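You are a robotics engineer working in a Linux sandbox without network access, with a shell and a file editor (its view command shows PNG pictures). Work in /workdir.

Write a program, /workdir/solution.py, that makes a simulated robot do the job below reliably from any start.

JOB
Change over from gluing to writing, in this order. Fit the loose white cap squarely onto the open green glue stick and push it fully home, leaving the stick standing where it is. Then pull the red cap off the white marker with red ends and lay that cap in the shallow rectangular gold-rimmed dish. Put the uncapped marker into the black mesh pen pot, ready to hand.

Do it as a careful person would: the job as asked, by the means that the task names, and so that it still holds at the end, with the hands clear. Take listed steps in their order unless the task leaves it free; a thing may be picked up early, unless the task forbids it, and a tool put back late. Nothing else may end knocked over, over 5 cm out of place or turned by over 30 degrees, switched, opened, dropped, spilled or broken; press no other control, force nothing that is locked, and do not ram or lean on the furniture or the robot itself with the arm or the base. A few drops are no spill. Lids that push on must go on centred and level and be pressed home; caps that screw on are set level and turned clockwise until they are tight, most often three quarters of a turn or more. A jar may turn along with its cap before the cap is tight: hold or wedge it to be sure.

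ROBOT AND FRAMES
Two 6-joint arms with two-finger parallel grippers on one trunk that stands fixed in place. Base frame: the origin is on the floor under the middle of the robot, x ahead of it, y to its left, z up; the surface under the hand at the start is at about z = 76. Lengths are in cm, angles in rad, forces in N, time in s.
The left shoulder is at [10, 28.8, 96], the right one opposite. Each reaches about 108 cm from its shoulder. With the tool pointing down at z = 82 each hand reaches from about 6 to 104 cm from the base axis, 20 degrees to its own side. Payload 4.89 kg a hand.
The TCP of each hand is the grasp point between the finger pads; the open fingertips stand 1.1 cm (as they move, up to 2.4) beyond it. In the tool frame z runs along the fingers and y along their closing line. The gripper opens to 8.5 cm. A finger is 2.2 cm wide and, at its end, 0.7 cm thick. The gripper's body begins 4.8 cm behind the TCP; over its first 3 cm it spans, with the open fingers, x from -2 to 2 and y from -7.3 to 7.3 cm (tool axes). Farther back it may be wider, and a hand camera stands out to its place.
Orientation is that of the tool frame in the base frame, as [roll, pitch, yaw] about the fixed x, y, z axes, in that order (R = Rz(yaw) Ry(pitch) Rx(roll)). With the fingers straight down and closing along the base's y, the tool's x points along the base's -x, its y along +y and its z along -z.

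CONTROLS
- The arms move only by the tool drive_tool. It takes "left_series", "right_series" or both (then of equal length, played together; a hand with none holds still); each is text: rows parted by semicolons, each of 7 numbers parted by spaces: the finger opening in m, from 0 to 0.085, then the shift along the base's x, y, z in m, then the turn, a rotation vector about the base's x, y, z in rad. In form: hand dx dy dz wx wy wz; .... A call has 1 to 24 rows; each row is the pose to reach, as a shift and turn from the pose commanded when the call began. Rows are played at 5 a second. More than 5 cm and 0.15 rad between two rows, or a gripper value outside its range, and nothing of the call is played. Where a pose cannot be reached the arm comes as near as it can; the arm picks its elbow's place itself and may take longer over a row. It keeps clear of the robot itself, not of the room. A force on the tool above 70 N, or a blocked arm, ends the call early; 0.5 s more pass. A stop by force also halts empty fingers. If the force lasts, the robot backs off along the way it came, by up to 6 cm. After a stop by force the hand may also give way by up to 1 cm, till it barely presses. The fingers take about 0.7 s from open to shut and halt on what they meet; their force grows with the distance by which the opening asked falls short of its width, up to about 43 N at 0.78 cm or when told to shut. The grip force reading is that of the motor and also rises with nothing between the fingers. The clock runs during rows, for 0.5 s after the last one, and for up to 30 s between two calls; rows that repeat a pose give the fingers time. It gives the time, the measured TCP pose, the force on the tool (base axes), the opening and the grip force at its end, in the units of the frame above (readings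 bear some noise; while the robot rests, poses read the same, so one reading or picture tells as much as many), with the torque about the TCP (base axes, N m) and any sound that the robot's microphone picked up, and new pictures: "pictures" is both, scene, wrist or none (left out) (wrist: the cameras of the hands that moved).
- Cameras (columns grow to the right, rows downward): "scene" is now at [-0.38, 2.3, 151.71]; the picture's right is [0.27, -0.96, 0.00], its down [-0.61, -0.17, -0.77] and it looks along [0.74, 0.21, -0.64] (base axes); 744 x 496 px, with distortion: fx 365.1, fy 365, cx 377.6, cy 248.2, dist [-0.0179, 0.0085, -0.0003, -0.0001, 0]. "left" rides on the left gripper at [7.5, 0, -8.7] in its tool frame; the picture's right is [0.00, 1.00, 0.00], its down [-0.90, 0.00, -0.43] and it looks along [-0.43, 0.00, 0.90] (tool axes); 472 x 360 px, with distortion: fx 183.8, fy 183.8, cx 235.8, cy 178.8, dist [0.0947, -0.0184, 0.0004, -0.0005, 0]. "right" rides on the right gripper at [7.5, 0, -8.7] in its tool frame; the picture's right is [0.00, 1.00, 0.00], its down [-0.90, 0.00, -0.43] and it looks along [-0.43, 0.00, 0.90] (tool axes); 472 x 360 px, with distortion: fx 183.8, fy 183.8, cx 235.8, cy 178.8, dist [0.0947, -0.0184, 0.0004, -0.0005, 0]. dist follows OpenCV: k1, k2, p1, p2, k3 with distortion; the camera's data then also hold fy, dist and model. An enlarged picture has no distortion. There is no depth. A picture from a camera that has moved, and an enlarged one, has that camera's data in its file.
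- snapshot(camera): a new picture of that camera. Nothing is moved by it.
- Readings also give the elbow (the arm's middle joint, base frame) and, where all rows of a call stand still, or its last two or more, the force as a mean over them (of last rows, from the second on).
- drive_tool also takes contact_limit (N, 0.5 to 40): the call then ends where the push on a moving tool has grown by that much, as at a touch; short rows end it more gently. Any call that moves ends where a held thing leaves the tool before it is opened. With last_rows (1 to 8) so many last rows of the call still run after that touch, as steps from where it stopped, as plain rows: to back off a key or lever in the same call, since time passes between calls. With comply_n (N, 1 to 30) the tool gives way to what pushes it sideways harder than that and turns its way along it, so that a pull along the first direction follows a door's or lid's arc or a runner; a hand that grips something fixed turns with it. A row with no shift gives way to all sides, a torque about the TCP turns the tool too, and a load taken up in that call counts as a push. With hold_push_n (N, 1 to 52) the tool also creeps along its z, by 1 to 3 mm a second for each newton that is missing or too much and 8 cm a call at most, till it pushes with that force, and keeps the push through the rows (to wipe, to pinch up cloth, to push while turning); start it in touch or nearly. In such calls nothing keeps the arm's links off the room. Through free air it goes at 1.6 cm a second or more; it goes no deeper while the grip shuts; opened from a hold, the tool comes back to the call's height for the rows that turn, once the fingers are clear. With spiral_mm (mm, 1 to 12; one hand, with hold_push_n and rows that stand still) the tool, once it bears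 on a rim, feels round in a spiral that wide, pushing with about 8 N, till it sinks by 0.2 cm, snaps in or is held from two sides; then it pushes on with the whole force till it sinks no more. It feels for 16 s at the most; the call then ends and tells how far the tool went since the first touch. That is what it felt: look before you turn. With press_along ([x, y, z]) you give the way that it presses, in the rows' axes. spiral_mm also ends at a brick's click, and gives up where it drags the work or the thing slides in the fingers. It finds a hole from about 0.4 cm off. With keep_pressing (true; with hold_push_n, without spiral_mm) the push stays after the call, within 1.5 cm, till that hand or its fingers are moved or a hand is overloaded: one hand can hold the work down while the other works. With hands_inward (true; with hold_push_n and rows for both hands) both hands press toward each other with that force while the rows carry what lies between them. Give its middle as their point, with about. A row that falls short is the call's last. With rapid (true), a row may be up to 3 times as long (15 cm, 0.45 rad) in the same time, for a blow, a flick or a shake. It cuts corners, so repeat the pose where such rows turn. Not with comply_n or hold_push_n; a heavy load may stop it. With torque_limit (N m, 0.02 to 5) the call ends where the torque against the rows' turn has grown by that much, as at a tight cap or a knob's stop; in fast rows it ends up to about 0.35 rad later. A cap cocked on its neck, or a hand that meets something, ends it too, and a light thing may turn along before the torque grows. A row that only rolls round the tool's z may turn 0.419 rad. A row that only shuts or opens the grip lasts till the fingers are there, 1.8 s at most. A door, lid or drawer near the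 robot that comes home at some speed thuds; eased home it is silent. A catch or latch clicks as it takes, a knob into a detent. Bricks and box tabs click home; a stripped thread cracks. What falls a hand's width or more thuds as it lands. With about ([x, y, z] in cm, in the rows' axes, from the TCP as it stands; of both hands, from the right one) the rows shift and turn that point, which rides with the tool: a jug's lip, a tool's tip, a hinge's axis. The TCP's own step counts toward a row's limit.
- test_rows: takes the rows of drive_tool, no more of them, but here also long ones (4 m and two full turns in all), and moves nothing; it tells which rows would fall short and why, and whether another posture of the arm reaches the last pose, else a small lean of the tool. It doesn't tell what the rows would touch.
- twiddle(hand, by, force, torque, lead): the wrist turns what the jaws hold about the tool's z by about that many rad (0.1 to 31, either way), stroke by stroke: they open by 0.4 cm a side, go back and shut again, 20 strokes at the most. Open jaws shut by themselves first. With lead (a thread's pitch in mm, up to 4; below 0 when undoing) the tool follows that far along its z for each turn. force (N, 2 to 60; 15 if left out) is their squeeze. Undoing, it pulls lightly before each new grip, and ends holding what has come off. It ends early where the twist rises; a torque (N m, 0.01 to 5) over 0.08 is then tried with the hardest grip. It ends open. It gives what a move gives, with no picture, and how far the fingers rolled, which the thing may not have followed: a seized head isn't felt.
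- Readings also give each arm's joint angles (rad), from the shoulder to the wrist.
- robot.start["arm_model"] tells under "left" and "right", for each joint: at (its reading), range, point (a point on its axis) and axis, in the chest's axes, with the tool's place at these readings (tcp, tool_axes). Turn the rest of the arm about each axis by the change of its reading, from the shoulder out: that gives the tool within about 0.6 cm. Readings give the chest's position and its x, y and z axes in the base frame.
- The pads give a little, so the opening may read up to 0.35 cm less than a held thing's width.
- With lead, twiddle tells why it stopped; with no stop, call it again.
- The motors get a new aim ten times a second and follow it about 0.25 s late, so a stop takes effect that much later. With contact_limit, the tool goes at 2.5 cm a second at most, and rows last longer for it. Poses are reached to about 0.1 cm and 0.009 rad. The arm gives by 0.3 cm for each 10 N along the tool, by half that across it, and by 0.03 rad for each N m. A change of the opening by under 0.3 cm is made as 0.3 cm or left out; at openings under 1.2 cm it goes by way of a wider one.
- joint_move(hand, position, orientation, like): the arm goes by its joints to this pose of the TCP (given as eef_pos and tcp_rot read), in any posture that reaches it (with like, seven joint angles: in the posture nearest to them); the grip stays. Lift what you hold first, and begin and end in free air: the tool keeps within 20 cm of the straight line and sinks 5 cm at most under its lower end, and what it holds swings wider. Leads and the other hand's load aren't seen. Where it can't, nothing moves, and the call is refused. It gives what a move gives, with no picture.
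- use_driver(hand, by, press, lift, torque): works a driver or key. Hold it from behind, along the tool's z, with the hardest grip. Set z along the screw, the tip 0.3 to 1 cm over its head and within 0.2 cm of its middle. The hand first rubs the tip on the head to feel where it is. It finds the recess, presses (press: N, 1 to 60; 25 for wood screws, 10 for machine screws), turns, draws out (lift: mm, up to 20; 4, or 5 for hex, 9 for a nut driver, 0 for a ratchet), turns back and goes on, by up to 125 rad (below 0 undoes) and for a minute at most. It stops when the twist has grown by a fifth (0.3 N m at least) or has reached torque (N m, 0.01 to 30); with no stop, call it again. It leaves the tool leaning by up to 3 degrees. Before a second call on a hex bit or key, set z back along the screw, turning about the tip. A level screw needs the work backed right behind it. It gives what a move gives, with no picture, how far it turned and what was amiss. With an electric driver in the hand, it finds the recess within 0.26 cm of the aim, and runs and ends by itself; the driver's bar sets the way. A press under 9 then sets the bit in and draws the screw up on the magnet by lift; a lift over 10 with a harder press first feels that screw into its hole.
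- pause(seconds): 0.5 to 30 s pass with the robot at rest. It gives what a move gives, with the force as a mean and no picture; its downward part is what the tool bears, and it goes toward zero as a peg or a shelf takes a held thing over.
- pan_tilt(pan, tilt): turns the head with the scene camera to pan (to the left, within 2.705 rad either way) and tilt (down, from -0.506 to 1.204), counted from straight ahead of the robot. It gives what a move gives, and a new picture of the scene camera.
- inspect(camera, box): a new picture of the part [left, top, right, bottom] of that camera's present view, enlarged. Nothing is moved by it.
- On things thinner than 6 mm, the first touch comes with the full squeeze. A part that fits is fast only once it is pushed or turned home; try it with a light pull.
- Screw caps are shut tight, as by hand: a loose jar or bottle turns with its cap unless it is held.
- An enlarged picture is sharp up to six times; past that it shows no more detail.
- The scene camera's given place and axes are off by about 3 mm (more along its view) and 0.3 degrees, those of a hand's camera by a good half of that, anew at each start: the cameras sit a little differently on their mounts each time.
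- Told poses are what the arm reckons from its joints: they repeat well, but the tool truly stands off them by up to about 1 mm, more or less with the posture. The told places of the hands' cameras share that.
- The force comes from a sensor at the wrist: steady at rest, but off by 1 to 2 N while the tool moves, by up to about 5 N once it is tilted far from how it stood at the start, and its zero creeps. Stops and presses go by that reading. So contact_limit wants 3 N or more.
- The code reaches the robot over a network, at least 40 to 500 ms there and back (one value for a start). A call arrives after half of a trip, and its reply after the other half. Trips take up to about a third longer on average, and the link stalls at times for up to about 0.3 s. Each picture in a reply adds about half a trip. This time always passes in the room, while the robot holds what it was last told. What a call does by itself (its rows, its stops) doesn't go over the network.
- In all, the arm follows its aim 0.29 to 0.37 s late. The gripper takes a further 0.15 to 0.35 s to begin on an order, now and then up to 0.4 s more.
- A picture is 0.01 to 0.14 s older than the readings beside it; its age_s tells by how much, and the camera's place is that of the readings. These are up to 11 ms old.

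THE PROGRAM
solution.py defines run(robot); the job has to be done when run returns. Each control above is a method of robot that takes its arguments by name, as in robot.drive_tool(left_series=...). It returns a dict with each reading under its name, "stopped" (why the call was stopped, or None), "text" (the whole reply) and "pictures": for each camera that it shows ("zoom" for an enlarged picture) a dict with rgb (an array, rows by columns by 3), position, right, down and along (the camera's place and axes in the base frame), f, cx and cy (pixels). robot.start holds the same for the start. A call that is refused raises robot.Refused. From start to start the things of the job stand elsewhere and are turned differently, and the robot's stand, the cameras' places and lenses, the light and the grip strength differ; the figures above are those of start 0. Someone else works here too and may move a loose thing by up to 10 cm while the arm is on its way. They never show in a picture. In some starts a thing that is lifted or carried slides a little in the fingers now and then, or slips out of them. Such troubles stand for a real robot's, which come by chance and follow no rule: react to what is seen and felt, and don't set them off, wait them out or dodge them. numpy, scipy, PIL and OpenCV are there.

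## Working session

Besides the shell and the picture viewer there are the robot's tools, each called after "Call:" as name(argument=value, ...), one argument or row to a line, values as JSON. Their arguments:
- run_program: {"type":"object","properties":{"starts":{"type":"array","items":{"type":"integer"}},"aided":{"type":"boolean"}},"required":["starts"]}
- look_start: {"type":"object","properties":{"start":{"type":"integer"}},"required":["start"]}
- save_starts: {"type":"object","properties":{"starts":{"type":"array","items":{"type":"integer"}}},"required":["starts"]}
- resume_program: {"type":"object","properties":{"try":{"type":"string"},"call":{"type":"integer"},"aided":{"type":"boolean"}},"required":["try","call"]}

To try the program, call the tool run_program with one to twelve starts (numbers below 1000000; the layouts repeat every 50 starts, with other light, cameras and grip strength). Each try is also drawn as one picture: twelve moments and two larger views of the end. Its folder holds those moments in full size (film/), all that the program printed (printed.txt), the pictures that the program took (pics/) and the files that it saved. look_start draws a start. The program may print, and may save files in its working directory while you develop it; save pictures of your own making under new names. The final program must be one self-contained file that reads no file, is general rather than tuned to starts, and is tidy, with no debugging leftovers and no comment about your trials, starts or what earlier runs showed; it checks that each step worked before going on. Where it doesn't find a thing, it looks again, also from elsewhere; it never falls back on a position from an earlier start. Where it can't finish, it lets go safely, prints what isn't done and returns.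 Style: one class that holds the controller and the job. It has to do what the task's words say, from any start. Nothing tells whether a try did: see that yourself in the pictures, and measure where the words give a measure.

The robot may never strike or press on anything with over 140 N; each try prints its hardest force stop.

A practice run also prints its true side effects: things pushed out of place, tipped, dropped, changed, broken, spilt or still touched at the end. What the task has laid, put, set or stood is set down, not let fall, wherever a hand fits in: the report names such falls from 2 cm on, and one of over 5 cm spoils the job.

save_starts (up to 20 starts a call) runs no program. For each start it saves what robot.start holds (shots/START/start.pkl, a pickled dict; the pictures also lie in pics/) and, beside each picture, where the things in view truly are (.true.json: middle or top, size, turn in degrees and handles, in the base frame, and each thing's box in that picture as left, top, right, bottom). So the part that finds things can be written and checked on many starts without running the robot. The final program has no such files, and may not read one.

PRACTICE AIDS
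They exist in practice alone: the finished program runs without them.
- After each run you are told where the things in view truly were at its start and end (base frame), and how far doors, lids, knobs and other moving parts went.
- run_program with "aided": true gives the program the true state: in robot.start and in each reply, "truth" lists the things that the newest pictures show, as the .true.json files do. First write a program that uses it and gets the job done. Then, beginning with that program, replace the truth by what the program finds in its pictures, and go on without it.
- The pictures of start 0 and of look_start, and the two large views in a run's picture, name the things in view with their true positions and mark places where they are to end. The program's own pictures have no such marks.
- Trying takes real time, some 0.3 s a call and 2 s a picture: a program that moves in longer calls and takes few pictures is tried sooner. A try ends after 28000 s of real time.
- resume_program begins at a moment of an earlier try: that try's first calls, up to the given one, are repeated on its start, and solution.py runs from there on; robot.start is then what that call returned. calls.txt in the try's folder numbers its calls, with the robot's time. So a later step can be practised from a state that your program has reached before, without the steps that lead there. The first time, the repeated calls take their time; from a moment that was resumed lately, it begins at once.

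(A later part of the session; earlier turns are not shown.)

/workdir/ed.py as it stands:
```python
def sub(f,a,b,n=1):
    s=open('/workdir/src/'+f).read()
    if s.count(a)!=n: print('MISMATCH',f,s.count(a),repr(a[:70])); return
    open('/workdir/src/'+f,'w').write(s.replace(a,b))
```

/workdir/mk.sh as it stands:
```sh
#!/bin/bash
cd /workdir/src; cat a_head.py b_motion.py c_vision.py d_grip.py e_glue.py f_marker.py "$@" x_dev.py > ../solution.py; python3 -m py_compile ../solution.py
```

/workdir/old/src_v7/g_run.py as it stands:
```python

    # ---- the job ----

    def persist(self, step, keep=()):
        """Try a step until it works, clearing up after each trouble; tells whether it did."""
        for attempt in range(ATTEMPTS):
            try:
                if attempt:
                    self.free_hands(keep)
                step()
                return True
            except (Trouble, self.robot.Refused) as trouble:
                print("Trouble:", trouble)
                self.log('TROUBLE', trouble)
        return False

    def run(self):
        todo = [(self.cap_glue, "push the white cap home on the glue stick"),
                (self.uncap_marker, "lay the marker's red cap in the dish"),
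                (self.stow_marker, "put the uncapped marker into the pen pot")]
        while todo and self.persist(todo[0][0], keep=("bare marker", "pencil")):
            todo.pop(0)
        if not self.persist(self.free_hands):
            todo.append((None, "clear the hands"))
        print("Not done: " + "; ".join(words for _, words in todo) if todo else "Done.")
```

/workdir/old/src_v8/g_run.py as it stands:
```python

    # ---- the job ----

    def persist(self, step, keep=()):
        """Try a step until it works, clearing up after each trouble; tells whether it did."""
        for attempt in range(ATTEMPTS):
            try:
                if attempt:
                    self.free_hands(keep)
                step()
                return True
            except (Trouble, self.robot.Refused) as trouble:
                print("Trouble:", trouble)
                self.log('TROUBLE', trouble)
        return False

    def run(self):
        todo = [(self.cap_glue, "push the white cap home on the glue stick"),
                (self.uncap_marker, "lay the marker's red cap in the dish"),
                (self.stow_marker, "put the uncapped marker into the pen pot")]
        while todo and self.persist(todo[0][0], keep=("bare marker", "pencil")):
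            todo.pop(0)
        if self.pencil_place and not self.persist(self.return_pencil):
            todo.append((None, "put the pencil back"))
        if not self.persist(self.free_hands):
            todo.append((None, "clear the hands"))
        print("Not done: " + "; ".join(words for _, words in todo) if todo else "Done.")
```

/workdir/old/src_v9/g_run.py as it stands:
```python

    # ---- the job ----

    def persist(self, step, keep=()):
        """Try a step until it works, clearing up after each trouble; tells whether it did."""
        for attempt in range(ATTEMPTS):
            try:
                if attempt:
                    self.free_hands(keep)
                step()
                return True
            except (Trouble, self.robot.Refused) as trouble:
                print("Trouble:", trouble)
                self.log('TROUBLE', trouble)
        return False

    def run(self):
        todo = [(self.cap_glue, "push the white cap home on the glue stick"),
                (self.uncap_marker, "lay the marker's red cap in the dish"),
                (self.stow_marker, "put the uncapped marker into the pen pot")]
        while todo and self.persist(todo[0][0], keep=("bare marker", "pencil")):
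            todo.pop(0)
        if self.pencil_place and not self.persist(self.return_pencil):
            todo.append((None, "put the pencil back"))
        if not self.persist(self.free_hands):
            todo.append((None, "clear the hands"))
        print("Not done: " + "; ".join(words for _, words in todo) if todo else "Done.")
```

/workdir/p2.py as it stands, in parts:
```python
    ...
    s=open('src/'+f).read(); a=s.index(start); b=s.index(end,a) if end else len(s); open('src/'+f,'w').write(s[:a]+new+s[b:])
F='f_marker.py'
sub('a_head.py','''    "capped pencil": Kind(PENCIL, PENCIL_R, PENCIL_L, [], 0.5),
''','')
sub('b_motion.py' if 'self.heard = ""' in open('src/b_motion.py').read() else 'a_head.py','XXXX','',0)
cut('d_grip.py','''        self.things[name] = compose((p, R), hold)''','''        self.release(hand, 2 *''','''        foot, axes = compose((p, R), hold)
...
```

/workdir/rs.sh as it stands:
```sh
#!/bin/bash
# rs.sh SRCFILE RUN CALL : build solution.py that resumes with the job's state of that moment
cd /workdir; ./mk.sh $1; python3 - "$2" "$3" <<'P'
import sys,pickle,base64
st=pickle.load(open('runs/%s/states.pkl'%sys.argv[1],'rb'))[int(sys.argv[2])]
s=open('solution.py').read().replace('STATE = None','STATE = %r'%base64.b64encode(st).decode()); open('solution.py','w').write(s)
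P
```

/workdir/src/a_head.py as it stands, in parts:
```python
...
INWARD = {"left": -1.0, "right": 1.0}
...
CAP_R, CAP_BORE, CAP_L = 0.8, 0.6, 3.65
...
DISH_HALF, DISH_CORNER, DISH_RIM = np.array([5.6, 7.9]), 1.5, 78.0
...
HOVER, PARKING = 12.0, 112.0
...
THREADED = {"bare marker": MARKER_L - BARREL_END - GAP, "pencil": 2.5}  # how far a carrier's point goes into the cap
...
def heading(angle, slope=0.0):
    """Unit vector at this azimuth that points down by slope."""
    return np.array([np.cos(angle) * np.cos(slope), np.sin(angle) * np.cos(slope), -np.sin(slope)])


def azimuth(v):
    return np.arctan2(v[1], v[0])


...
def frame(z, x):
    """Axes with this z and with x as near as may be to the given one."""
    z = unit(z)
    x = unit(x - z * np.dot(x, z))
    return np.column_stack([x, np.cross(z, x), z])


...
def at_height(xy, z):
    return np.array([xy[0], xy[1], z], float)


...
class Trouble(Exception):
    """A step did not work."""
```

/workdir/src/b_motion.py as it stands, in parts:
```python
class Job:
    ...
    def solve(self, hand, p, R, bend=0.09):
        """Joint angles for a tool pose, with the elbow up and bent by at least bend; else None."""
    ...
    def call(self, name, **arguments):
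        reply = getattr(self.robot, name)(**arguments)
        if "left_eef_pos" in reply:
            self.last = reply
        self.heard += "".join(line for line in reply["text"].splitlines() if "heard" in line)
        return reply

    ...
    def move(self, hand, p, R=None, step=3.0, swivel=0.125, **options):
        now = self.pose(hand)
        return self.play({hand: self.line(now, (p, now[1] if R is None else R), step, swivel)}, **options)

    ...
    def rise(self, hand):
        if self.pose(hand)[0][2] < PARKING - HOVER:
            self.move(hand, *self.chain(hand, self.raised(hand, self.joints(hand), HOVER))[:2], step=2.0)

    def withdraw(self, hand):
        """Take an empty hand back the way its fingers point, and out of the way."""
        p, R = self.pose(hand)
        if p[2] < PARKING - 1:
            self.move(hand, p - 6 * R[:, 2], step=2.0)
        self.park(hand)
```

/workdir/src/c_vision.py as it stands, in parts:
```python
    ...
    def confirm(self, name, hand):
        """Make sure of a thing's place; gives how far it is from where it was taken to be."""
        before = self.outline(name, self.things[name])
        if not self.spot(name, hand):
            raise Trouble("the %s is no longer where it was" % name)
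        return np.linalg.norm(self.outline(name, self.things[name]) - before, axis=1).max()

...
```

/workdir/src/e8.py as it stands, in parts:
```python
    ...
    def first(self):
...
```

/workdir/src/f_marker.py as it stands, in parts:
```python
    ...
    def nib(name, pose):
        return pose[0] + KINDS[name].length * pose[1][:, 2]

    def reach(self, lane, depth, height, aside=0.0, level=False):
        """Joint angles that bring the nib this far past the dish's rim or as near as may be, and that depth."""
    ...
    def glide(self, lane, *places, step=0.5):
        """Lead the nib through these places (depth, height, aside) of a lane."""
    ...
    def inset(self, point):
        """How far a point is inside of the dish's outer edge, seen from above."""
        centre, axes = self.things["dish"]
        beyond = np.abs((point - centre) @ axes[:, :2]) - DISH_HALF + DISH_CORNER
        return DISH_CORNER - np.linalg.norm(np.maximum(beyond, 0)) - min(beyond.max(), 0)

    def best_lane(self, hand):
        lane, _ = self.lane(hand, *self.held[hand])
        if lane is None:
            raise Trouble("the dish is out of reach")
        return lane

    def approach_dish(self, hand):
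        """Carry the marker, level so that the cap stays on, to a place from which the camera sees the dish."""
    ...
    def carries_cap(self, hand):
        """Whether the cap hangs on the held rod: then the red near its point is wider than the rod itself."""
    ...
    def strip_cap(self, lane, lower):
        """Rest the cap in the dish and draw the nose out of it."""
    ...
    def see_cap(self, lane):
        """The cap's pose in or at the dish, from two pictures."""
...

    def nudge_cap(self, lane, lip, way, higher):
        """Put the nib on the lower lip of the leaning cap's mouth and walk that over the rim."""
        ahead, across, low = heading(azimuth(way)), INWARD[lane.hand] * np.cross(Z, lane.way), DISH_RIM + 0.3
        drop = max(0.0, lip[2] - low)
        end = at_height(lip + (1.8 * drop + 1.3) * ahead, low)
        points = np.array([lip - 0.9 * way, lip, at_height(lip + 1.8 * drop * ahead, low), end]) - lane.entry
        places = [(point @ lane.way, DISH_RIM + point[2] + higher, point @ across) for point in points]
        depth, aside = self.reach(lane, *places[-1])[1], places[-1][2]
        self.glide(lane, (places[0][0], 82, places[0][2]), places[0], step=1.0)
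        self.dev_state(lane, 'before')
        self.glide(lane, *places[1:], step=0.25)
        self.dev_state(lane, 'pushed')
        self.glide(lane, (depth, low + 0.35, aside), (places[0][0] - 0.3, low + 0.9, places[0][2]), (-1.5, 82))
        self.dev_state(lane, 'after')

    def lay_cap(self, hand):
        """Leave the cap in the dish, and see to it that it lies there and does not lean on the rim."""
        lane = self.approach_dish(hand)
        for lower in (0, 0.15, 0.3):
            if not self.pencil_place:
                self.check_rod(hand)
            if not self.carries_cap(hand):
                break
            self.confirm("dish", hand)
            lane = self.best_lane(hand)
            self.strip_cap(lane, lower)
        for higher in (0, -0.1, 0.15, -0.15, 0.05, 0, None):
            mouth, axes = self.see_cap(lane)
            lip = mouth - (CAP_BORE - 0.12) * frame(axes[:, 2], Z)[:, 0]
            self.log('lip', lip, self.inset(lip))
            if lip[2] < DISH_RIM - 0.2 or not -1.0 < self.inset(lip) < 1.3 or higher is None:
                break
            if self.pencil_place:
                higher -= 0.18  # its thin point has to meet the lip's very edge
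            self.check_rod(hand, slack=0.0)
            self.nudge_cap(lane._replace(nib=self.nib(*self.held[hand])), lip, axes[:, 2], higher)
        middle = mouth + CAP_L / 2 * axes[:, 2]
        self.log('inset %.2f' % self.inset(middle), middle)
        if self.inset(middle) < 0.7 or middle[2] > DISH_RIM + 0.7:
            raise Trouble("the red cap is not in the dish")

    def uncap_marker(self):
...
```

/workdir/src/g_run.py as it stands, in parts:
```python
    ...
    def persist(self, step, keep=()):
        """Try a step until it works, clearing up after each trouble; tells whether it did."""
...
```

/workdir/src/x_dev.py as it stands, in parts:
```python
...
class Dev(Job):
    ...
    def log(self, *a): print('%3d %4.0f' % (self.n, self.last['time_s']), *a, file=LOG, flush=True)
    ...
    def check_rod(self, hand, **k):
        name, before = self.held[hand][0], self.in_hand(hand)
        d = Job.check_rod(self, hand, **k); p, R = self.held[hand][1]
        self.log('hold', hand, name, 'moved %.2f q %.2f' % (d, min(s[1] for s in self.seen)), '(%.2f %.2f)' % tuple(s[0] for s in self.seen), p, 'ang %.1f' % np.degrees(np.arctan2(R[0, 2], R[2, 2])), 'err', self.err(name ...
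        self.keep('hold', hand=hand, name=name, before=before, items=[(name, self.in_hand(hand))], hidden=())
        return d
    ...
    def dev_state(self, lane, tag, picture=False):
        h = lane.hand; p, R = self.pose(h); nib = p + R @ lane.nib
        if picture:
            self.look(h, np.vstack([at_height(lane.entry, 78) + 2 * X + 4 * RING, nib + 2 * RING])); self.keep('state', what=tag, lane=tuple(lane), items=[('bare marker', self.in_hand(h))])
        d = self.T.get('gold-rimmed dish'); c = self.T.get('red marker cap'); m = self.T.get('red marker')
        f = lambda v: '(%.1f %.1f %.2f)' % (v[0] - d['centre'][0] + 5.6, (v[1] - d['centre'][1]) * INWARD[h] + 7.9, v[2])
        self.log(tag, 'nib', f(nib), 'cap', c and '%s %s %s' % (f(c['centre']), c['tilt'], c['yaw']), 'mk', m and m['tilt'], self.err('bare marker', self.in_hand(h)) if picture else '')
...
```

```bash
cd /workdir && python3 - <<'EOF'
from ed import sub
sub('b_motion.py','''        if p[2] < PARKING - 1:
            self.move(hand, p - 6 * R[:, 2], step=2.0)
''','''        if self.solve(hand, p - 6 * R[:, 2], R) is None:
            self.rise(hand)
        elif p[2] < PARKING - 1:
            self.move(hand, p - 6 * R[:, 2], step=2.0)
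''')
sub('f_marker.py','''    def nudge_cap(self, lane, lip, way, higher):
        """Put the nib on the lower lip of the leaning cap's mouth and walk that over the rim."""
        ahead, across, low = heading(azimuth(way)), INWARD[lane.hand] * np.cross(Z, lane.way), DISH_RIM + 0.3
        drop = max(0.0, lip[2] - low)
        end = at_height(lip + (1.8 * drop + 1.3) * ahead, low)
        points = np.array([lip - 0.9 * way, lip, at_height(lip + 1.8 * drop * ahead, low), end]) - lane.entry
        places = [(point @ lane.way, DISH_RIM + point[2] + higher, point @ across) for point in points]
        depth, aside = self.reach(lane, *places[-1])[1], places[-1][2]
        self.glide(lane, (places[0][0], 82, places[0][2]), places[0], step=1.0)
        self.dev_state(lane, 'before')
        self.glide(lane, *places[1:], step=0.25)
        self.dev_state(lane, 'pushed')
        self.glide(lane, (depth, low + 0.35, aside), (places[0][0] - 0.3, low + 0.9, places[0][2]), (-1.5, 82))
        self.dev_state(lane, 'after')
''','''    def trace(self, lane, points, higher):
        """Bring the nib down to the first of these points and slowly through the rest; gives their places."""
        across = INWARD[lane.hand] * np.cross(Z, lane.way)
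        places = [(point @ lane.way, DISH_RIM + point[2] + higher, point @ across) for point in points - lane.entry]
        self.glide(lane, (places[0][0], 82, places[0][2]), places[0], step=1.0)
        self.dev_state(lane, 'before')
        self.glide(lane, *places[1:], step=0.25)
        self.dev_state(lane, 'pushed')
        return places

    def nudge_cap(self, lane, lip, way, higher):
        """Put the nib on the lower lip of the leaning cap's mouth and walk that over the rim."""
        ahead, low = heading(azimuth(way)), DISH_RIM + 0.3
        over = at_height(lip + 1.8 * max(0.0, lip[2] - low) * ahead, low)
        first, *_, last = self.trace(lane, np.array([lip - 0.9 * way, lip, over, over + 1.3 * ahead]), higher)
        depth = self.reach(lane, *last)[1]
        self.glide(lane, (depth, low + 0.35, last[2]), (first[0] - 0.3, low + 0.9, first[2]), (-1.5, 82))
        self.dev_state(lane, 'after')

    def rethread_cap(self, lane, mouth, way, higher):
        """Slide the nib back into a cap that lies across the rim or before it, and lift it."""
        inside = mouth + (THREADED[self.held[lane.hand][0]] + 0.5) * way
        depth, _, aside = self.trace(lane, np.array([mouth - heading(azimuth(way)), mouth, inside]), higher + 0.15)[-1]
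        self.glide(lane, (depth + 1, 80.5, aside), (depth + 1, 84, aside))
        self.dev_state(lane, 'after')
''')
sub('f_marker.py','''    def lay_cap(self, hand):
        """Leave the cap in the dish, and see to it that it lies there and does not lean on the rim."""
        lane = self.approach_dish(hand)
        for lower in (0, 0.15, 0.3):
            if not self.pencil_place:
                self.check_rod(hand)
            if not self.carries_cap(hand):
                break
            self.confirm("dish", hand)
            lane = self.best_lane(hand)
            self.strip_cap(lane, lower)
        for higher in (0, -0.1, 0.15, -0.15, 0.05, 0, None):
            mouth, axes = self.see_cap(lane)
            lip = mouth - (CAP_BORE - 0.12) * frame(axes[:, 2], Z)[:, 0]
            self.log('lip', lip, self.inset(lip))
            if lip[2] < DISH_RIM - 0.2 or not -1.0 < self.inset(lip) < 1.3 or higher is None:
                break
            if self.pencil_place:
                higher -= 0.18  # its thin point has to meet the lip's very edge
            self.check_rod(hand, slack=0.0)
            self.nudge_cap(lane._replace(nib=self.nib(*self.held[hand])), lip, axes[:, 2], higher)
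        middle = mouth + CAP_L / 2 * axes[:, 2]
        self.log('inset %.2f' % self.inset(middle), middle)
        if self.inset(middle) < 0.7 or middle[2] > DISH_RIM + 0.7:
            raise Trouble("the red cap is not in the dish")
''','''    def drop_off_cap(self, lane):
        """Strip the cap off at the rim for as long as it hangs on the held rod; gives the lane last taken."""
        hand = lane.hand
        for lower in (0, 0.15, 0.3):
            if not self.pencil_place:
                self.check_rod(hand)
            if not self.carries_cap(hand):
                break
            self.confirm("dish", hand)
            lane = self.best_lane(hand)
            self.strip_cap(lane, lower)
        return lane

    def lay_cap(self, hand):
        """Leave the cap in the dish, and see to it that it lies there and does not lean on the rim."""
        lane = self.drop_off_cap(self.approach_dish(hand))
        for higher in (0, -0.1, 0.15, -0.15, 0.05, 0, None):
            mouth, axes = self.see_cap(lane)
            way = axes[:, 2]
            middle, lip = mouth + CAP_L / 2 * way, mouth - (CAP_BORE - 0.12) * frame(way, Z)[:, 0]
            self.log('lip', lip, self.inset(lip))
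            inside = self.inset(middle) > 0.7 and middle[2] < DISH_RIM + 0.7
            leaning = lip[2] > DISH_RIM - 0.2 and -1.0 < self.inset(lip) < 1.3
            if higher is None or not (leaning or (not inside and way @ lane.way > 0.6)):
                break
            self.check_rod(hand, slack=0.0)
            lane = lane._replace(nib=self.nib(*self.held[hand]))
            if leaning:  # the pencil's thin point has to meet the lip's very edge
                self.nudge_cap(lane, lip, way, higher - 0.18 * bool(self.pencil_place))
            else:
                self.rethread_cap(lane, mouth, way, 1.5 * higher)
                lane = self.drop_off_cap(lane)
        self.log('inset %.2f' % self.inset(middle), middle)
        if not inside:
            raise Trouble("the red cap is not in the dish")
''')
EOF
cat > src/t_ex.py <<'EOF'

    def run(self):
        self.call("snapshot", camera="right")
        print(self.persist(self.uncap_marker, keep=("bare marker", "pencil")))
EOF
./rs.sh t_ex.py 066_start513 88
```

```text
(no output)
```

Call:
resume_program(
  try="066_start513",
  call=88,
  aided=true,
)

```text
start 513: the program ran to its end; ended at 166 s after 1 calls; force stops 0; side effects: red marker is still touched; picture: runs/068_start513/film.png
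truly, at the start (base frame, cm): glue stick middle [70.1, 33.1, 80.1], turned -44.0 degrees; red marker middle [70.1, 4.1, 76.8], turned 0.0 degrees; gold-rimmed dish middle [125.8, -4.3, 77.1], turned -90.0 degrees; pen pot middle [72.2, -34.6, 80.9], turned 90.0 degrees; glue stick cap middle [72.0, 22.0, 77.3], turned -90.0 degrees
truly, at the end (base frame, cm): glue stick middle [70.2, 33.1, 80.1], turned -44.0 degrees; red marker middle [112.2, -6.9, 85.4], turned -98.0 degrees; gold-rimmed dish middle [125.8, -4.3, 77.1], turned -90.0 degrees; pen pot middle [72.2, -34.6, 80.9], turned 90.0 degrees; black offcut middle [105.6, -8.1, 76.6], its own corners [[100.7, -5.3, 76.4], [104.5, -13.6, 76.3], [110.5, -10.9, 76.5], [106.7, -2.5, 76.5]], 100% lying open; trimmer rail middle [99.3, -4.2, 77.8], turned to -0.0 degrees (shut 0.0, open 100.0); gold button middle [96.2, -11.5, 77.1], turned 80.0 degrees; gold button middle [98.6, -15.2, 76.8], turned 29.0 degrees; clear charm box middle [96.5, -12.8, 77.6], turned -102.0 degrees; camper card middle [114.6, -8.3, 76.6], its own corners [[109.8, -4.2, 76.5], [109.3, -11.8, 76.7], [119.5, -12.4, 76.5], [120.0, -4.9, 76.4]], 100% lying open; paper trimmer middle [101.8, 1.4, 77.4], turned -102.0 degrees; card with little trees middle [115.4, -7.8, 76.5], its own corners [[110.3, -3.9, 76.4], [110.2, -11.5, 76.6], [120.4, -11.6, 76.3], [120.5, -4.0, 76.3]], 100% lying open; peach striped card middle [115.2, -6.9, 76.3], its own corners [[110.0, -3.2, 76.3], [110.1, -10.7, 76.6], [120.3, -10.6, 76.3], [120.2, -3.0, 76.3]], 100% lying open; gold button middle [93.6, -11.9, 77.4], turned 97.0 degrees; width stop middle [117.3, -3.6, 78.0], slid to 0.0 (shut 0.0, open 9.0); red marker cap middle [120.0, -10.1, 78.8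], turned -46.0 degrees
truly, parts that move: swing-out ruler turns from 0 (shut) to 90 (open) degrees: 0 at the start, 0 to 0 on the way, 0 at the end; trimmer rail turns from 0 (shut) to 100 (open) degrees: -0 at the start, -0 to -0 on the way, -0 at the end; tape runner cover turns from 0 (shut) to 105 (open) degrees: -0 at the start, -0 to -0 on the way, -0 at the end; width stop slides from 0 (shut) to 90 (open) mm: 0 at the start, 0 to 0 on the way, 0 at the end; blue ink pad lid turns from 0 (shut) to 150 (open) degrees: -0 at the start, -0 to -0 on the way, -0 at the end
EXC 'Dev' object has no attribute 'persist'
```

```bash
cd /workdir && grep -v "measure dish" runs/068*/log.txt | cut -c1-170 | head -50
```

```text
 89  165 Traceback (most recent call last):
  File "solution.py", line 1675, in run
    try: j.run()
         ~~~~~^^
  File "solution.py", line 1568, in run
    print(self.persist(self.uncap_marker, keep=("bare marker", "pencil")))
          ^^^^^^^^^^^^
AttributeError: 'Dev' object has no attribute 'persist'

 89  165 cpu 1
```

```bash
cd /workdir && cat > src/t_ex.py <<'EOF'

    def run(self):
        self.uncap_marker()
EOF
./rs.sh t_ex.py 066_start513 88
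```

```text
(no output)
```

Call:
resume_program(
  try="066_start513",
  call=88,
  aided=true,
)

```text
start 513: the program ran to its end; ended at 219 s after 31 calls; force stops 0; side effects: red marker is still touched; picture: runs/069_start513/film.png
truly, at the start (base frame, cm): glue stick middle [70.1, 33.1, 80.1], turned -44.0 degrees; red marker middle [70.1, 4.1, 76.8], turned 0.0 degrees; gold-rimmed dish middle [125.8, -4.3, 77.1], turned -90.0 degrees; pen pot middle [72.2, -34.6, 80.9], turned 90.0 degrees; glue stick cap middle [72.0, 22.0, 77.3], turned -90.0 degrees
truly, at the end (base frame, cm): glue stick middle [70.2, 33.1, 80.1], turned -44.0 degrees; red marker middle [112.3, -6.8, 85.4], turned -98.0 degrees; gold-rimmed dish middle [125.8, -4.3, 77.1], turned -90.0 degrees; black offcut middle [105.6, -8.1, 76.6], its own corners [[100.7, -5.3, 76.4], [104.5, -13.6, 76.3], [110.5, -10.9, 76.5], [106.7, -2.6, 76.5]], 100% lying open; trimmer rail middle [99.3, -4.2, 77.8], turned to -0.0 degrees (shut 0.0, open 100.0); gold button middle [98.6, -15.2, 76.8], turned 29.0 degrees; clear charm box middle [96.5, -12.8, 77.6], turned -102.0 degrees; camper card middle [114.6, -8.3, 76.6], its own corners [[109.8, -4.2, 76.5], [109.3, -11.8, 76.7], [119.5, -12.4, 76.5], [120.0, -4.9, 76.4]], 100% lying open; paper trimmer middle [101.8, 1.4, 77.4], turned -102.0 degrees; card with little trees middle [115.4, -7.8, 76.5], its own corners [[110.3, -3.9, 76.4], [110.2, -11.5, 76.6], [120.4, -11.6, 76.3], [120.5, -4.0, 76.3]], 100% lying open; width stop middle [117.3, -3.6, 78.0], slid to 0.0 (shut 0.0, open 9.0); pencil middle [108.0, -24.0, 76.4], turned -2.0 degrees; red marker cap middle [122.8, -10.0, 77.4], turned -87.0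 degrees; gold diamond charm middle [123.1, -6.2, 76.8], turned -65.0 degrees; gold aeroplane middle [124.1, -2.2, 76.8], turned -68.0 degrees; swing-out ruler middle [105.0, 11.5, 77.2], turned to 0.0 degrees (shut 0.0, open 90.0)
truly, parts that move: trimmer rail turns from 0 (shut) to 100 (open) degrees: -0 at the start, -0 to -0 on the way, -0 at the end; width stop slides from 0 (shut) to 90 (open) mm: 0 at the start, 0 to 0 on the way, 0 at the end; blue ink pad lid turns from 0 (shut) to 150 (open) degrees: -0 at the start, -0 to -0 on the way, -0 at the end; swing-out ruler turns from 0 (shut) to 90 (open) degrees: 0 at the start, 0 to 0 on the way, 0 at the end
```

```bash
cd /workdir && grep -v "measure dish" runs/069*/log.txt | cut -c1-170 | head -50
```

```text
 88  165 hover 92
 90  167 hold right bare marker moved 0.00 q 1.00 (0.15 -0.10) [ 0.37 -0.    1.84] ang 25.6 err [ 0.1   0.05 -0.04] tilt 90
 91  167 nose 0.30
 97  173 cap q 0.76 s 167 [0.94 0.17 0.3 ] [-0.01  0.06 -0.24] tilt 71
 97  173 lip [118.39 -10.32  77.55] -1.7382929632192639
 98  173 hold right bare marker moved 0.20 q 1.00 (0.15 -0.20) [ 0.26 -0.    1.73] ang 25.0 err [-0.13 -0.   -0.09] tilt 107
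 99  181 before nib (-3.0 1.7 78.20) cap (-0.2 2.1 78.80) 71 -46.0 mk 107 
100  186 pushed nib (-0.0 2.1 78.73) cap (0.4 2.1 78.80) 105 -114.0 mk 107 
101  190 after nib (0.9 2.5 84.01) cap (1.3 2.4 78.40) 128 -145.0 mk 107 
102  190 hold right bare marker moved 0.00 q 1.00 (0.00 0.05) [ 0.26 -0.    1.73] ang 25.0 err [-0.07  0.04 -0.12] tilt 107
103  190 nose 0.30
109  196 cap q 0.84 s 242 [ 0.79 -0.01 -0.62] [-0.15  0.01  0.01] tilt 128
109  196 lip [119.6   -9.76  79.17] -0.5211000694785453
110  196 hold right bare marker moved 0.00 q 1.00 (0.00 0.00) [ 0.26 -0.    1.73] ang 25.0 err [-0.05 -0.04 -0.07] tilt 107
111  203 before nib (-1.3 2.4 79.56) cap (1.3 2.4 78.40) 128 -145.0 mk 107 
112  208 pushed nib (1.6 2.3 78.22) cap (2.7 2.3 77.80) 104 -99.0 mk 107 
113  213 after nib (-1.5 2.0 81.97) cap (2.6 2.2 77.40) 90 -87.0 mk 107 
119  218 cap q 0.79 s 120 [ 0.99  0.09 -0.08] [-0.13 -0.01 -0.04] tilt 90
119  218 lip [120.79 -10.17  77.03] 0.6564238892708909
119  218 inset 2.10 [122.64 -10.01  77.37]
119  218 cpu 11
```

```bash
cd /workdir && ./mk.sh g_run.py
```

```text
(no output)
```

Call:
run_program(
  starts=[527,528,529,530,531,532,533,534,535,536,537,539],
  aided=true,
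)

```text
start 527: the program ran to its end; ended at 299 s after 145 calls; force stops 0; side effects: none; picture: runs/070_start527/film.png
truly, at the start (base frame, cm): glue stick middle [67.5, 21.5, 80.1], turned -2.0 degrees; red marker middle [65.1, 9.1, 76.8], turned 0.0 degrees; gold-rimmed dish middle [120.8, 0.7, 77.1], turned -90.0 degrees; pen pot middle [68.4, -32.1, 80.9], turned -81.0 degrees; glue stick cap middle [67.0, 27.0, 77.3], turned -90.0 degrees; red marker cap middle [65.2, 14.4, 76.8], turned 0.0 degrees
truly, at the end (base frame, cm): glue stick middle [67.6, 21.6, 80.1], turned -3.0 degrees; red marker middle [66.9, -31.4, 82.2], turned 14.0 degrees; gold-rimmed dish middle [120.8, 0.7, 77.1], turned -90.0 degrees; pen pot middle [68.4, -32.1, 80.9], turned -81.0 degrees
truly, parts that move: swing-out ruler turns from 0 (shut) to 90 (open) degrees: 0 at the start, 0 to 0 on the way, 0 at the end; trimmer rail turns from 0 (shut) to 100 (open) degrees: -0 at the start, -0 to -0 on the way, -0 at the end; width stop slides from 0 (shut) to 90 (open) mm: 0 at the start, 0 to 0 on the way, 0 at the end
Trouble: the marker slipped out of the fingers
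Done.

start 528: the program ran to its end; ended at 244 s after 126 calls; force stops 0; side effects: none; picture: runs/070_start528/film.png
truly, at the start (base frame, cm): glue stick middle [62.5, 2.4, 80.1], turned -23.0 degrees; red marker middle [70.1, 4.1, 76.8], turned 0.0 degrees; gold-rimmed dish middle [125.8, -4.3, 77.1], turned -90.0 degrees; pen pot middle [77.9, -33.4, 80.9], turned -20.0 degrees; glue stick cap middle [72.0, 22.0, 77.3], turned -90.0 degrees; red marker cap middle [70.2, 9.4, 76.8], turned 0.0 degrees
truly, at the end (base frame, cm): glue stick middle [62.5, 2.4, 80.1], turned -24.0 degrees; red marker middle [77.0, -34.6, 82.1], turned -131.0 degrees; gold-rimmed dish middle [125.8, -4.3, 77.1], turned -90.0 degrees; pen pot middle [77.9, -33.4, 80.9], turned -20.0 degrees
truly, parts that move: swing-out ruler turns from 0 (shut) to 90 (open) degrees: 0 at the start, 0 to 0 on the way, 0 at the end; trimmer rail turns from 0 (shut) to 100 (open) degrees: -0 at the start, -0 to -0 on the way, -0 at the end; width stop slides from 0 (shut) to 90 (open) mm: 0 at the start, 0 to 0 on the way, 0 at the end
Done.

start 529: the program ran to its end; ended at 228 s after 114 calls; force stops 0; side effects: none; picture: runs/070_start529/film.png
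truly, at the start (base frame, cm): glue stick middle [60.7, -2.7, 80.1], turned 78.0 degrees; red marker middle [65.1, 9.1, 76.8], turned 0.0 degrees; gold-rimmed dish middle [120.8, 0.7, 77.1], turned -90.0 degrees; pen pot middle [72.4, -26.1, 80.9], turned 169.0 degrees; glue stick cap middle [67.0, 27.0, 77.3], turned -90.0 degrees; red marker cap middle [65.2, 14.4, 76.8], turned 0.0 degrees
truly, at the end (base frame, cm): glue stick middle [60.8, -2.8, 80.1], turned 78.0 degrees; red marker middle [70.9, -26.0, 82.1], turned 27.0 degrees; gold-rimmed dish middle [120.8, 0.7, 77.1], turned -90.0 degrees; pen pot middle [72.4, -26.1, 80.9], turned 169.0 degrees
truly, parts that move: swing-out ruler turns from 0 (shut) to 90 (open) degrees: 0 at the start, 0 to 0 on the way, 0 at the end; trimmer rail turns from 0 (shut) to 100 (open) degrees: -0 at the start, -0 to -0 on the way, -0 at the end; tape runner cover turns from 0 (shut) to 105 (open) degrees: -0 at the start, -0 to -0 on the way, -0 at the end; width stop slides from 0 (shut) to 90 (open) mm: 0 at the start, 0 to 0 on the way, 0 at the end
Done.

start 530: the program ran to its end; ended at 245 s after 122 calls; force stops 0; side effects: none; picture: runs/070_start530/film.png
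truly, at the start (base frame, cm): glue stick middle [76.0, 4.8, 80.1], turned -67.0 degrees; red marker middle [70.1, 9.1, 76.8], turned 0.0 degrees; gold-rimmed dish middle [125.8, 0.7, 77.1], turned -90.0 degrees; pen pot middle [82.6, -21.2, 80.9], turned 20.0 degrees; glue stick cap middle [72.0, 27.0, 77.3], turned -90.0 degrees; red marker cap middle [70.2, 14.4, 76.8], turned 0.0 degrees
truly, at the end (base frame, cm): glue stick middle [76.1, 4.8, 80.1], turned -68.0 degrees; red marker middle [82.1, -19.6, 82.2], turned -3.0 degrees; gold-rimmed dish middle [125.8, 0.7, 77.1], turned -90.0 degrees; pen pot middle [82.6, -21.2, 80.9], turned 21.0 degrees
truly, parts that move: swing-out ruler turns from 0 (shut) to 90 (open) degrees: 0 at the start, 0 to 0 on the way, 0 at the end; trimmer rail turns from 0 (shut) to 100 (open) degrees: -0 at the start, -0 to -0 on the way, -0 at the end; tape runner cover turns from 0 (shut) to 105 (open) degrees: -0 at the start, -0 to -0 on the way, -0 at the end; width stop slides from 0 (shut) to 90 (open) mm: 0 at the start, 0 to 0 on the way, 0 at the end
Done.

start 531: the program ran to its end; ended at 250 s after 121 calls; force stops 0; side effects: none; picture: runs/070_start531/film.png
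truly, at the start (base frame, cm): glue stick middle [70.2, 38.4, 80.1], turned -96.0 degrees; red marker middle [65.1, 14.1, 76.8], turned 0.0 degrees; gold-rimmed dish middle [120.8, 5.7, 77.1], turned -90.0 degrees; pen pot middle [63.6, -26.1, 80.9], turned -26.0 degrees; glue stick cap middle [67.0, 32.0, 77.3], turned -90.0 degrees
truly, at the end (base frame, cm): glue stick middle [70.4, 38.4, 80.1], turned -96.0 degrees; red marker middle [63.7, -26.1, 81.5], turned 60.0 degrees; gold-rimmed dish middle [120.8, 5.7, 77.1], turned -90.0 degrees; pen pot middle [63.6, -26.1, 80.9], turned -26.0 degrees
truly, parts that move: swing-out ruler turns from 0 (shut) to 90 (open) degrees: 0 at the start, 0 to 0 on the way, 0 at the end; trimmer rail turns from 0 (shut) to 100 (open) degrees: -0 at the start, -0 to -0 on the way, -0 at the end; tape runner cover turns from 0 (shut) to 105 (open) degrees: -0 at the start, -0 to -0 on the way, -0 at the end; width stop slides from 0 (shut) to 90 (open) mm: 0 at the start, 0 to 0 on the way, 0 at the end
Done.

start 532: the program ran to its end; ended at 246 s after 108 calls; force stops 0; side effects: none; picture: runs/070_start532/film.png
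truly, at the start (base frame, cm): glue stick middle [65.2, -0.4, 80.1], turned -60.0 degrees; red marker middle [65.1, 14.1, 76.8], turned 0.0 degrees; gold-rimmed dish middle [120.8, 5.7, 77.1], turned -90.0 degrees; pen pot middle [69.2, -12.9, 80.9], turned 118.0 degrees; glue stick cap middle [67.0, 32.0, 77.3], turned -90.0 degrees; red marker cap middle [65.2, 19.4, 76.8], turned 0.0 degrees
truly, at the end (base frame, cm): glue stick middle [65.4, -0.4, 80.1], turned -61.0 degrees; red marker middle [68.6, -11.7, 82.1], turned 128.0 degrees; gold-rimmed dish middle [120.8, 5.7, 77.1], turned -90.0 degrees; pen pot middle [69.2, -12.9, 80.9], turned 118.0 degrees
truly, parts that move: swing-out ruler turns from 0 (shut) to 90 (open) degrees: 0 at the start, 0 to 0 on the way, 0 at the end; trimmer rail turns from 0 (shut) to 100 (open) degrees: -0 at the start, -0 to -0 on the way, -0 at the end; tape runner cover turns from 0 (shut) to 105 (open) degrees: -0 at the start, -0 to -0 on the way, -0 at the end; width stop slides from 0 (shut) to 90 (open) mm: 0 at the start, 0 to 0 on the way, 0 at the end
Done.

start 533: the program ran to its end; ended at 212 s after 117 calls; force stops 0; side effects: none; picture: runs/070_start533/film.png
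truly, at the start (base frame, cm): glue stick middle [61.0, 5.9, 80.1], turned -73.0 degrees; red marker middle [70.1, 4.1, 76.8], turned 0.0 degrees; gold-rimmed dish middle [125.8, -4.3, 77.1], turned -90.0 degrees; pen pot middle [69.3, -32.1, 80.9], turned -5.0 degrees; glue stick cap middle [72.0, 22.0, 77.3], turned -90.0 degrees; red marker cap middle [70.2, 9.4, 76.8], turned 0.0 degrees
truly, at the end (base frame, cm): glue stick middle [61.1, 5.9, 80.1], turned -75.0 degrees; red marker middle [69.2, -33.6, 82.1], turned -155.0 degrees; gold-rimmed dish middle [125.8, -4.3, 77.1], turned -90.0 degrees; pen pot middle [69.3, -32.1, 80.9], turned -5.0 degrees
truly, parts that move: swing-out ruler turns from 0 (shut) to 90 (open) degrees: 0 at the start, 0 to 0 on the way, 0 at the end; trimmer rail turns from 0 (shut) to 100 (open) degrees: -0 at the start, -0 to -0 on the way, -0 at the end; tape runner cover turns from 0 (shut) to 105 (open) degrees: -0 at the start, -0 to -0 on the way, -0 at the end; width stop slides from 0 (shut) to 90 (open) mm: 0 at the start, 0 to 0 on the way, 0 at the end
Done.

start 534: the program ran to its end; ended at 283 s after 137 calls; force stops 0; side effects: none; picture: runs/070_start534/film.png
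truly, at the start (base frame, cm): glue stick middle [56.0, 2.7, 80.1], turned 127.0 degrees; red marker middle [70.1, 9.1, 76.8], turned 0.0 degrees; gold-rimmed dish middle [125.8, 0.7, 77.1], turned -90.0 degrees; pen pot middle [56.8, -30.8, 80.9], turned -103.0 degrees; glue stick cap middle [72.0, 27.0, 77.3], turned -90.0 degrees; red marker cap middle [70.2, 14.4, 76.8], turned 0.0 degrees
truly, at the end (base frame, cm): glue stick middle [56.0, 2.6, 80.1], turned 128.0 degrees; red marker middle [55.1, -30.8, 82.2], turned 49.0 degrees; gold-rimmed dish middle [125.8, 0.7, 77.1], turned -90.0 degrees; pen pot middle [56.8, -30.8, 80.9], turned -103.0 degrees
truly, parts that move: swing-out ruler turns from 0 (shut) to 90 (open) degrees: 0 at the start, 0 to 0 on the way, 0 at the end; trimmer rail turns from 0 (shut) to 100 (open) degrees: -0 at the start, -0 to -0 on the way, -0 at the end; width stop slides from 0 (shut) to 90 (open) mm: 0 at the start, 0 to 0 on the way, 0 at the end
Done.

start 535: the program ran to its end; ended at 200 s after 109 calls; force stops 0; side effects: none; picture: runs/070_start535/film.png
truly, at the start (base frame, cm): glue stick middle [44.2, 32.2, 80.1], turned 179.0 degrees; red marker middle [60.1, 9.1, 76.8], turned 0.0 degrees; gold-rimmed dish middle [115.8, 0.7, 77.1], turned -90.0 degrees; pen pot middle [59.8, -19.1, 80.9], turned -39.0 degrees; glue stick cap middle [62.0, 27.0, 77.3], turned -90.0 degrees
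truly, at the end (base frame, cm): glue stick middle [44.3, 32.2, 80.1], turned 179.0 degrees; red marker middle [59.9, -19.4, 81.5], turned -110.0 degrees; gold-rimmed dish middle [115.8, 0.7, 77.1], turned -90.0 degrees; pen pot middle [59.8, -19.1, 80.9], turned -39.0 degrees; glue stick cap middle [44.3, 32.2, 84.0], turned -93.0 degrees
truly, parts that move: swing-out ruler turns from 0 (shut) to 90 (open) degrees: 0 at the start, 0 to 0 on the way, 0 at the end; trimmer rail turns from 0 (shut) to 100 (open) degrees: -0 at the start, -0 to -0 on the way, -0 at the end; tape runner cover turns from 0 (shut) to 105 (open) degrees: -0 at the start, -0 to -0 on the way, -0 at the end; width stop slides from 0 (shut) to 90 (open) mm: 0 at the start, 0 to 0 on the way, 0 at the end
Done.

start 536: the program ran to its end; ended at 235 s after 110 calls; force stops 0; side effects: none; picture: runs/070_start536/film.png
truly, at the start (base frame, cm): glue stick middle [69.5, 13.3, 80.1], turned -102.0 degrees; red marker middle [65.1, 9.1, 76.8], turned 0.0 degrees; gold-rimmed dish middle [120.8, 0.7, 77.1], turned -90.0 degrees; pen pot middle [79.5, -23.1, 80.9], turned -168.0 degrees; glue stick cap middle [67.0, 27.0, 77.3], turned -90.0 degrees; red marker cap middle [65.2, 14.4, 76.8], turned 0.0 degrees
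truly, at the end (base frame, cm): glue stick middle [69.7, 13.3, 80.1], turned -103.0 degrees; red marker middle [78.0, -22.7, 82.1], turned 13.0 degrees; gold-rimmed dish middle [120.8, 0.7, 77.1], turned -90.0 degrees; pen pot middle [79.5, -23.1, 80.9], turned -168.0 degrees
truly, parts that move: swing-out ruler turns from 0 (shut) to 90 (open) degrees: 0 at the start, 0 to 0 on the way, 0 at the end; trimmer rail turns from 0 (shut) to 100 (open) degrees: -0 at the start, -0 to -0 on the way, -0 at the end; tape runner cover turns from 0 (shut) to 105 (open) degrees: -0 at the start, -0 to -0 on the way, -0 at the end; width stop slides from 0 (shut) to 90 (open) mm: 0 at the start, 0 to 0 on the way, 0 at the end
Done.

start 537: the program ran to its end; ended at 546 s after 272 calls; force stops 0; side effects: none; picture: runs/070_start537/film.png
truly, at the start (base frame, cm): glue stick middle [65.3, 20.5, 80.1], turned -14.0 degrees; red marker middle [70.1, 4.1, 76.8], turned 0.0 degrees; gold-rimmed dish middle [125.8, -4.3, 77.1], turned -90.0 degrees; pen pot middle [66.7, -14.4, 80.9], turned 134.0 degrees; glue stick cap middle [72.0, 22.0, 77.3], turned -90.0 degrees
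truly, at the end (base frame, cm): glue stick middle [65.3, 20.5, 80.1], turned -15.0 degrees; red marker middle [66.9, -14.5, 81.5], turned 109.0 degrees; gold-rimmed dish middle [125.8, -4.3, 77.1], turned -90.0 degrees; pen pot middle [66.7, -14.4, 80.9], turned 134.0 degrees
truly, parts that move: swing-out ruler turns from 0 (shut) to 90 (open) degrees: 0 at the start, 0 to 0 on the way, 0 at the end; trimmer rail turns from 0 (shut) to 100 (open) degrees: -0 at the start, -0 to -0 on the way, -0 at the end; tape runner cover turns from 0 (shut) to 105 (open) degrees: -0 at the start, -0 to -0 on the way, -0 at the end; width stop slides from 0 (shut) to 90 (open) mm: 0 at the start, 0 to 0 on the way, 0 at the end
Trouble: the marker slipped out of the fingers
Trouble: the marker slipped out of the fingers
Trouble: the bare marker slipped out of the fingers
Trouble: the bare marker slipped out of the fingers
Trouble: the fingers did not get the bare marker
Trouble: the bare marker slipped out of the fingers
Done.

start 539: the program ran to its end; ended at 258 s after 122 calls; force stops 0; side effects: none; picture: runs/070_start539/film.png
truly, at the start (base frame, cm): glue stick middle [76.2, 1.5, 80.1], turned -111.0 degrees; red marker middle [70.1, 9.1, 76.8], turned 0.0 degrees; gold-rimmed dish middle [125.8, 0.7, 77.1], turned -90.0 degrees; pen pot middle [64.7, -12.8, 80.9], turned 29.0 degrees
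truly, at the end (base frame, cm): glue stick middle [76.2, 1.5, 80.1], turned -112.0 degrees; red marker middle [64.7, -13.0, 81.5], turned 144.0 degrees; gold-rimmed dish middle [125.8, 0.7, 77.1], turned -90.0 degrees; pen pot middle [64.7, -12.8, 80.9], turned 29.0 degrees
truly, parts that move: swing-out ruler turns from 0 (shut) to 90 (open) degrees: 0 at the start, 0 to 0 on the way, 0 at the end; trimmer rail turns from 0 (shut) to 100 (open) degrees: -0 at the start, -0 to -0 on the way, -0 at the end; width stop slides from 0 (shut) to 90 (open) mm: 0 at the start, 0 to 0 on the way, 0 at the end
Done.
```

```bash
cd /workdir && ./sm.sh 070; grep -l EXCEPTION runs/070*/log.txt
```

```text
== 070_start527: 22 touch -0.10; left 1.8 0.35; 56 TROUBLE the marker slipped out of the fingers; left 1.8 0.35; gap 1.06; lane 15/3.5; stri (3.2 3.3 77.40) 90; q 0.86; 126 inset 3.03; 129 hold bare m0.40 q1.0 e0.2; 133 pot floor -0.45; in pot 0.0266
== 070_start528: 23 touch 0.02; 33 dish scene q 0.13 s 12 REJ e22.0; 34 dish scene q 0.54 s 92 e3.7; right 0.6 0.55; gap 1.14; lane 13/1.6; stri (2.0 2.4 78.10) 115; q 0.85; 91 glide room 0.6; push (2.4 2.4 78.10) 112; q 0.83; 101 glide room 0.6; push (3.2 2.5 77.70) 99; q 0.83; 109 inset 2.47; 115 pot floor -0.24; in pot 0.0263
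== 070_start529: 19 hold lid m0.40 q0.9 e0.1; 23 touch -0.00; left 1.8 0.35; gap 1.14; lane 15/3.5; stri; q 0.83; 95 inset 3.33; 102 pot floor -0.38; in pot 0.0256
== 070_start530: 23 touch -0.03; left 0.6 0.35; gap 1.14; lane 13/1.7; stri (1.7 1.6 78.20) 120; q 0.85; push (2.8 2.5 77.40) 90; q 0.85; 103 inset 2.41; 110 pot floor -0.42; in pot 0.0270
== 070_start531: 22 touch 0.05; 32 dish scene q 0.34 s 39 REJ e28.6; left 1.8 0.35; gap 0.99; lane 15/3.5; stri (1.6 2.4 78.20) 121; q 0.78; push (3.6 2.9 77.60) 96; q 0.84; 102 inset 3.13; 109 pot floor -0.45; in pot 0.0248
== 070_start532: 23 touch -0.08; left 1.8 0.35; gap 1.14; lane 15/3.5; stri (3.5 3.3 77.40) 90; q 0.84; 90 inset 3.28; 96 pot floor -0.38; in pot 0.0290
== 070_start533: 23 touch -0.00; 33 dish scene q 0.33 s 21 REJ e22.0; 34 dish scene q 0.53 s -2 REJ e18.9; right 0.6 0.45; gap 1.07; lane 16/1.8; stri; q 0.87; push (2.8 2.2 77.90) 104; q 0.73; 100 inset 1.98; 106 pot floor -0.30; in pot 0.0273
== 070_start534: 25 touch 0.08; 35 dish scene q 0.44 s 4 REJ e15.9; 36 dish scene q 0.53 s 32 REJ e12.4; left 0.6 0.35; gap 1.07; lane 13/2.1; stri (1.6 2.4 78.30) 122; q 0.73; push (2.5 2.5 78.00) 112; q 0.75; push (3.3 3.0 77.40) 90; q 0.83; 118 inset 2.97; 125 pot floor -0.09; in pot 0.0261
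== 070_start535: 23 touch 0.09; 33 dish scene q 0.54 s 93 e2.8; right 1.8 0.35; gap 1.07; lane 15/3.5; stri; q 0.82; 92 inset 3.19; 98 pot floor -0.07; in pot 0.0220
== 070_start536: 23 touch 0.06; left 1.8 0.35; gap 1.06; lane 15/3.5; stri (3.4 3.4 77.40) 90; q 0.84; 91 inset 3.17; 98 pot floor -0.42; in pot 0.0266
== 070_start537: 11 lid scene q 0.18 s -8 REJ e0.0; 23 touch 0.12; right 0.6 0.35; 51 TROUBLE the marker slipped out of the fingers; right 0.6 0.35; 78 TROUBLE the marker slipped out of the fingers; right 0.6 0.35; gap 1.07; lane 13/2.7; stri; q 0.85; 145 inset 2.42; 146 TROUBLE the bare marker slipped out of the fingers; in pot 0.0018; 169 TROUBLE the bare marker slipped out of the fingers; in pot 0.0017; 192 TROUBLE the fingers did not get the bare marker; in pot 0.0018; 216 TROUBLE the bare marker slipped out of the fingers; in pot 0.0018; 261 pot floor -0.30; in pot 0.0271
== 070_start539: 23 touch 0.16; 34 dish scene q 0.28 s 19 REJ e22.3; 35 dish scene q 0.50 s -14 REJ e17.8; left 0.6 0.35; gap 1.14; lane 12/1.7; stri (1.4 1.8 78.30) 125; q 0.84; 96 glide room 0.4; push (3.2 2.5 77.70) 100; 97 glide room 0.5; q 0.85; 104 inset 2.06; 110 pot floor -0.18; in pot 0.0271
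```

```bash
cd /workdir && grep -h "in pot" runs/0[4-7]*/log.txt | awk '{print $NF}' | sort | uniq -c | awk '{printf "%s x%s, ",$2,$1}' | cut -c1-500; echo; sed -n '/^146 /,/^218 /p' runs/070_start537/log.txt | grep -v "measure \(capped\|pot\)" | cut -c1-175
```

```text
0.0000 x21, 0.0017 x1, 0.0018 x3, 0.0156 x1, 0.0220 x1, 0.0221 x1, 0.0227 x2, 0.0231 x1, 0.0232 x1, 0.0233 x1, 0.0235 x1, 0.0237 x1, 0.0241 x1, 0.0246 x1, 0.0248 x2, 0.0249 x2, 0.0250 x2, 0.0252 x2, 0.0253 x3, 0.0254 x1, 0.0255 x4, 0.0256 x2, 0.0257 x7, 0.0259 x1, 0.0260 x4, 0.0261 x7, 0.0262 x6, 0.0263 x4, 0.0264 x2, 0.0265 x8, 0.0266 x6, 0.0267 x3, 0.0268 x3, 0.0270 x7, 0.0271 x4, 0.0272 x1, 0.0273 x2, 0.0274 x2, 0.0275 x1, 0.0276 x2, 0.0280 x1, 0.0290 x2, 0.0354 x1, 0.0359 x1, 

146  300     stopped in row 24 (right hand): the held thing left the tool; the commanded pose is now th heard: thud
146  300 TROUBLE the bare marker slipped out of the fingers
156  316 in pot 0.0018
162  322 measure bare marker scene q 0.82 s 159 z [-0.6  0.8  0. ]  [-0.54  0.16  0.  ] tilt 90
165  333 measure bare marker left q 0.87 s 134 z [-0.6  0.8  0. ]  [-0.02 -0.2   0.  ] tilt 90
168  343 take left bare marker w 1.4 F 23.7 [ 0.01 -0.15 -0.  ] tilt 90
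169  345     stopped in row 6 (left hand): the held thing left the tool; the commanded pose is now the 
169  345 TROUBLE the bare marker slipped out of the fingers
180  364 in pot 0.0017
186  370 measure bare marker scene q 0.84 s 161 z [-0.61  0.79  0.  ]  [-0.48  0.22  0.  ] tilt 90
189  380 measure bare marker left q 0.89 s 134 z [-0.6  0.8  0. ]  [ 0.05 -0.13  0.  ] tilt 90
192  390 take left bare marker w 0.0 F 19.4 
192  390 TROUBLE the fingers did not get the bare marker
203  409 in pot 0.0018
209  415 measure bare marker scene q 0.86 s 159 z [-0.47  0.88  0.  ]  [-0.56  0.17  0.  ] tilt 90
211  421 measure bare marker right q 0.89 s 134 z [-0.46  0.89  0.  ]  [-0.08  0.12  0.  ] tilt 90
214  430 take right bare marker w 1.4 F 24.3 [-0.1   0.11  0.  ] tilt 90
216  436     stopped in row 14 (right hand): the held thing left the tool; the commanded pose is now th
216  436 TROUBLE the bare marker slipped out of the fingers
227  455 in pot 0.0018
233  461 measure bare marker scene q 0.72 s 147 z [-0.85  0.52  0.  ]  [-0.59  0.2   0.  ] tilt 90
235  468 measure bare marker left q 0.86 s 133 z [-0.85  0.53  0.  ]  [-0.04  0.02  0.  ] tilt 90
238  477 take left bare marker w 1.4 F 24.2 [-0.04  0.    0.  ] tilt 90
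240  479 hold left bare marker moved 0.00 q 1.00 (0.00 0.00) [-6.01 -0.    1.77] ang 90.0 err [-0.06  0.    0.02] tilt 90
240  479 meeting [56. -6. 93.] [ 0.7   0.72 -0.  ]
242  484 hold left bare marker moved 0.00 q 1.00 (-0.05 0.00) [-6.01 -0.    1.77] ang 90.0 err [ 0.04  0.03 -0.03] tilt 90
246  495 take right bare marker w 1.4 F 23.6 [ 0.07  0.02 -0.03] tilt 90
247  495 hold right bare marker moved 0.00 q 1.00 (-0.15 0.10) [ 0.04 -0.    0.93] ang 22.9 err [ 0.07  0.02 -0.03] tilt 90
254  512 hold right bare marker moved 0.00 q 1.00 (-0.15 0.05) [ 0.04 -0.    0.93] ang 22.9 err [ 0.07  0.07 -0.05] tilt 171
257  515 hold right bare marker moved 0.00 q 1.00 (-0.15 0.10) [ 0.04 -0.    0.93] ang 22.9 err [0.01 0.   0.01] tilt 172
261  525     stopped in row 13 (right hand): the force on the tool changed by as much as was asked; the
261  525 pot floor -0.30 [-0.21 -0.13 -0.97]
268  536 in pot 0.0271
272  546 cpu 27
```

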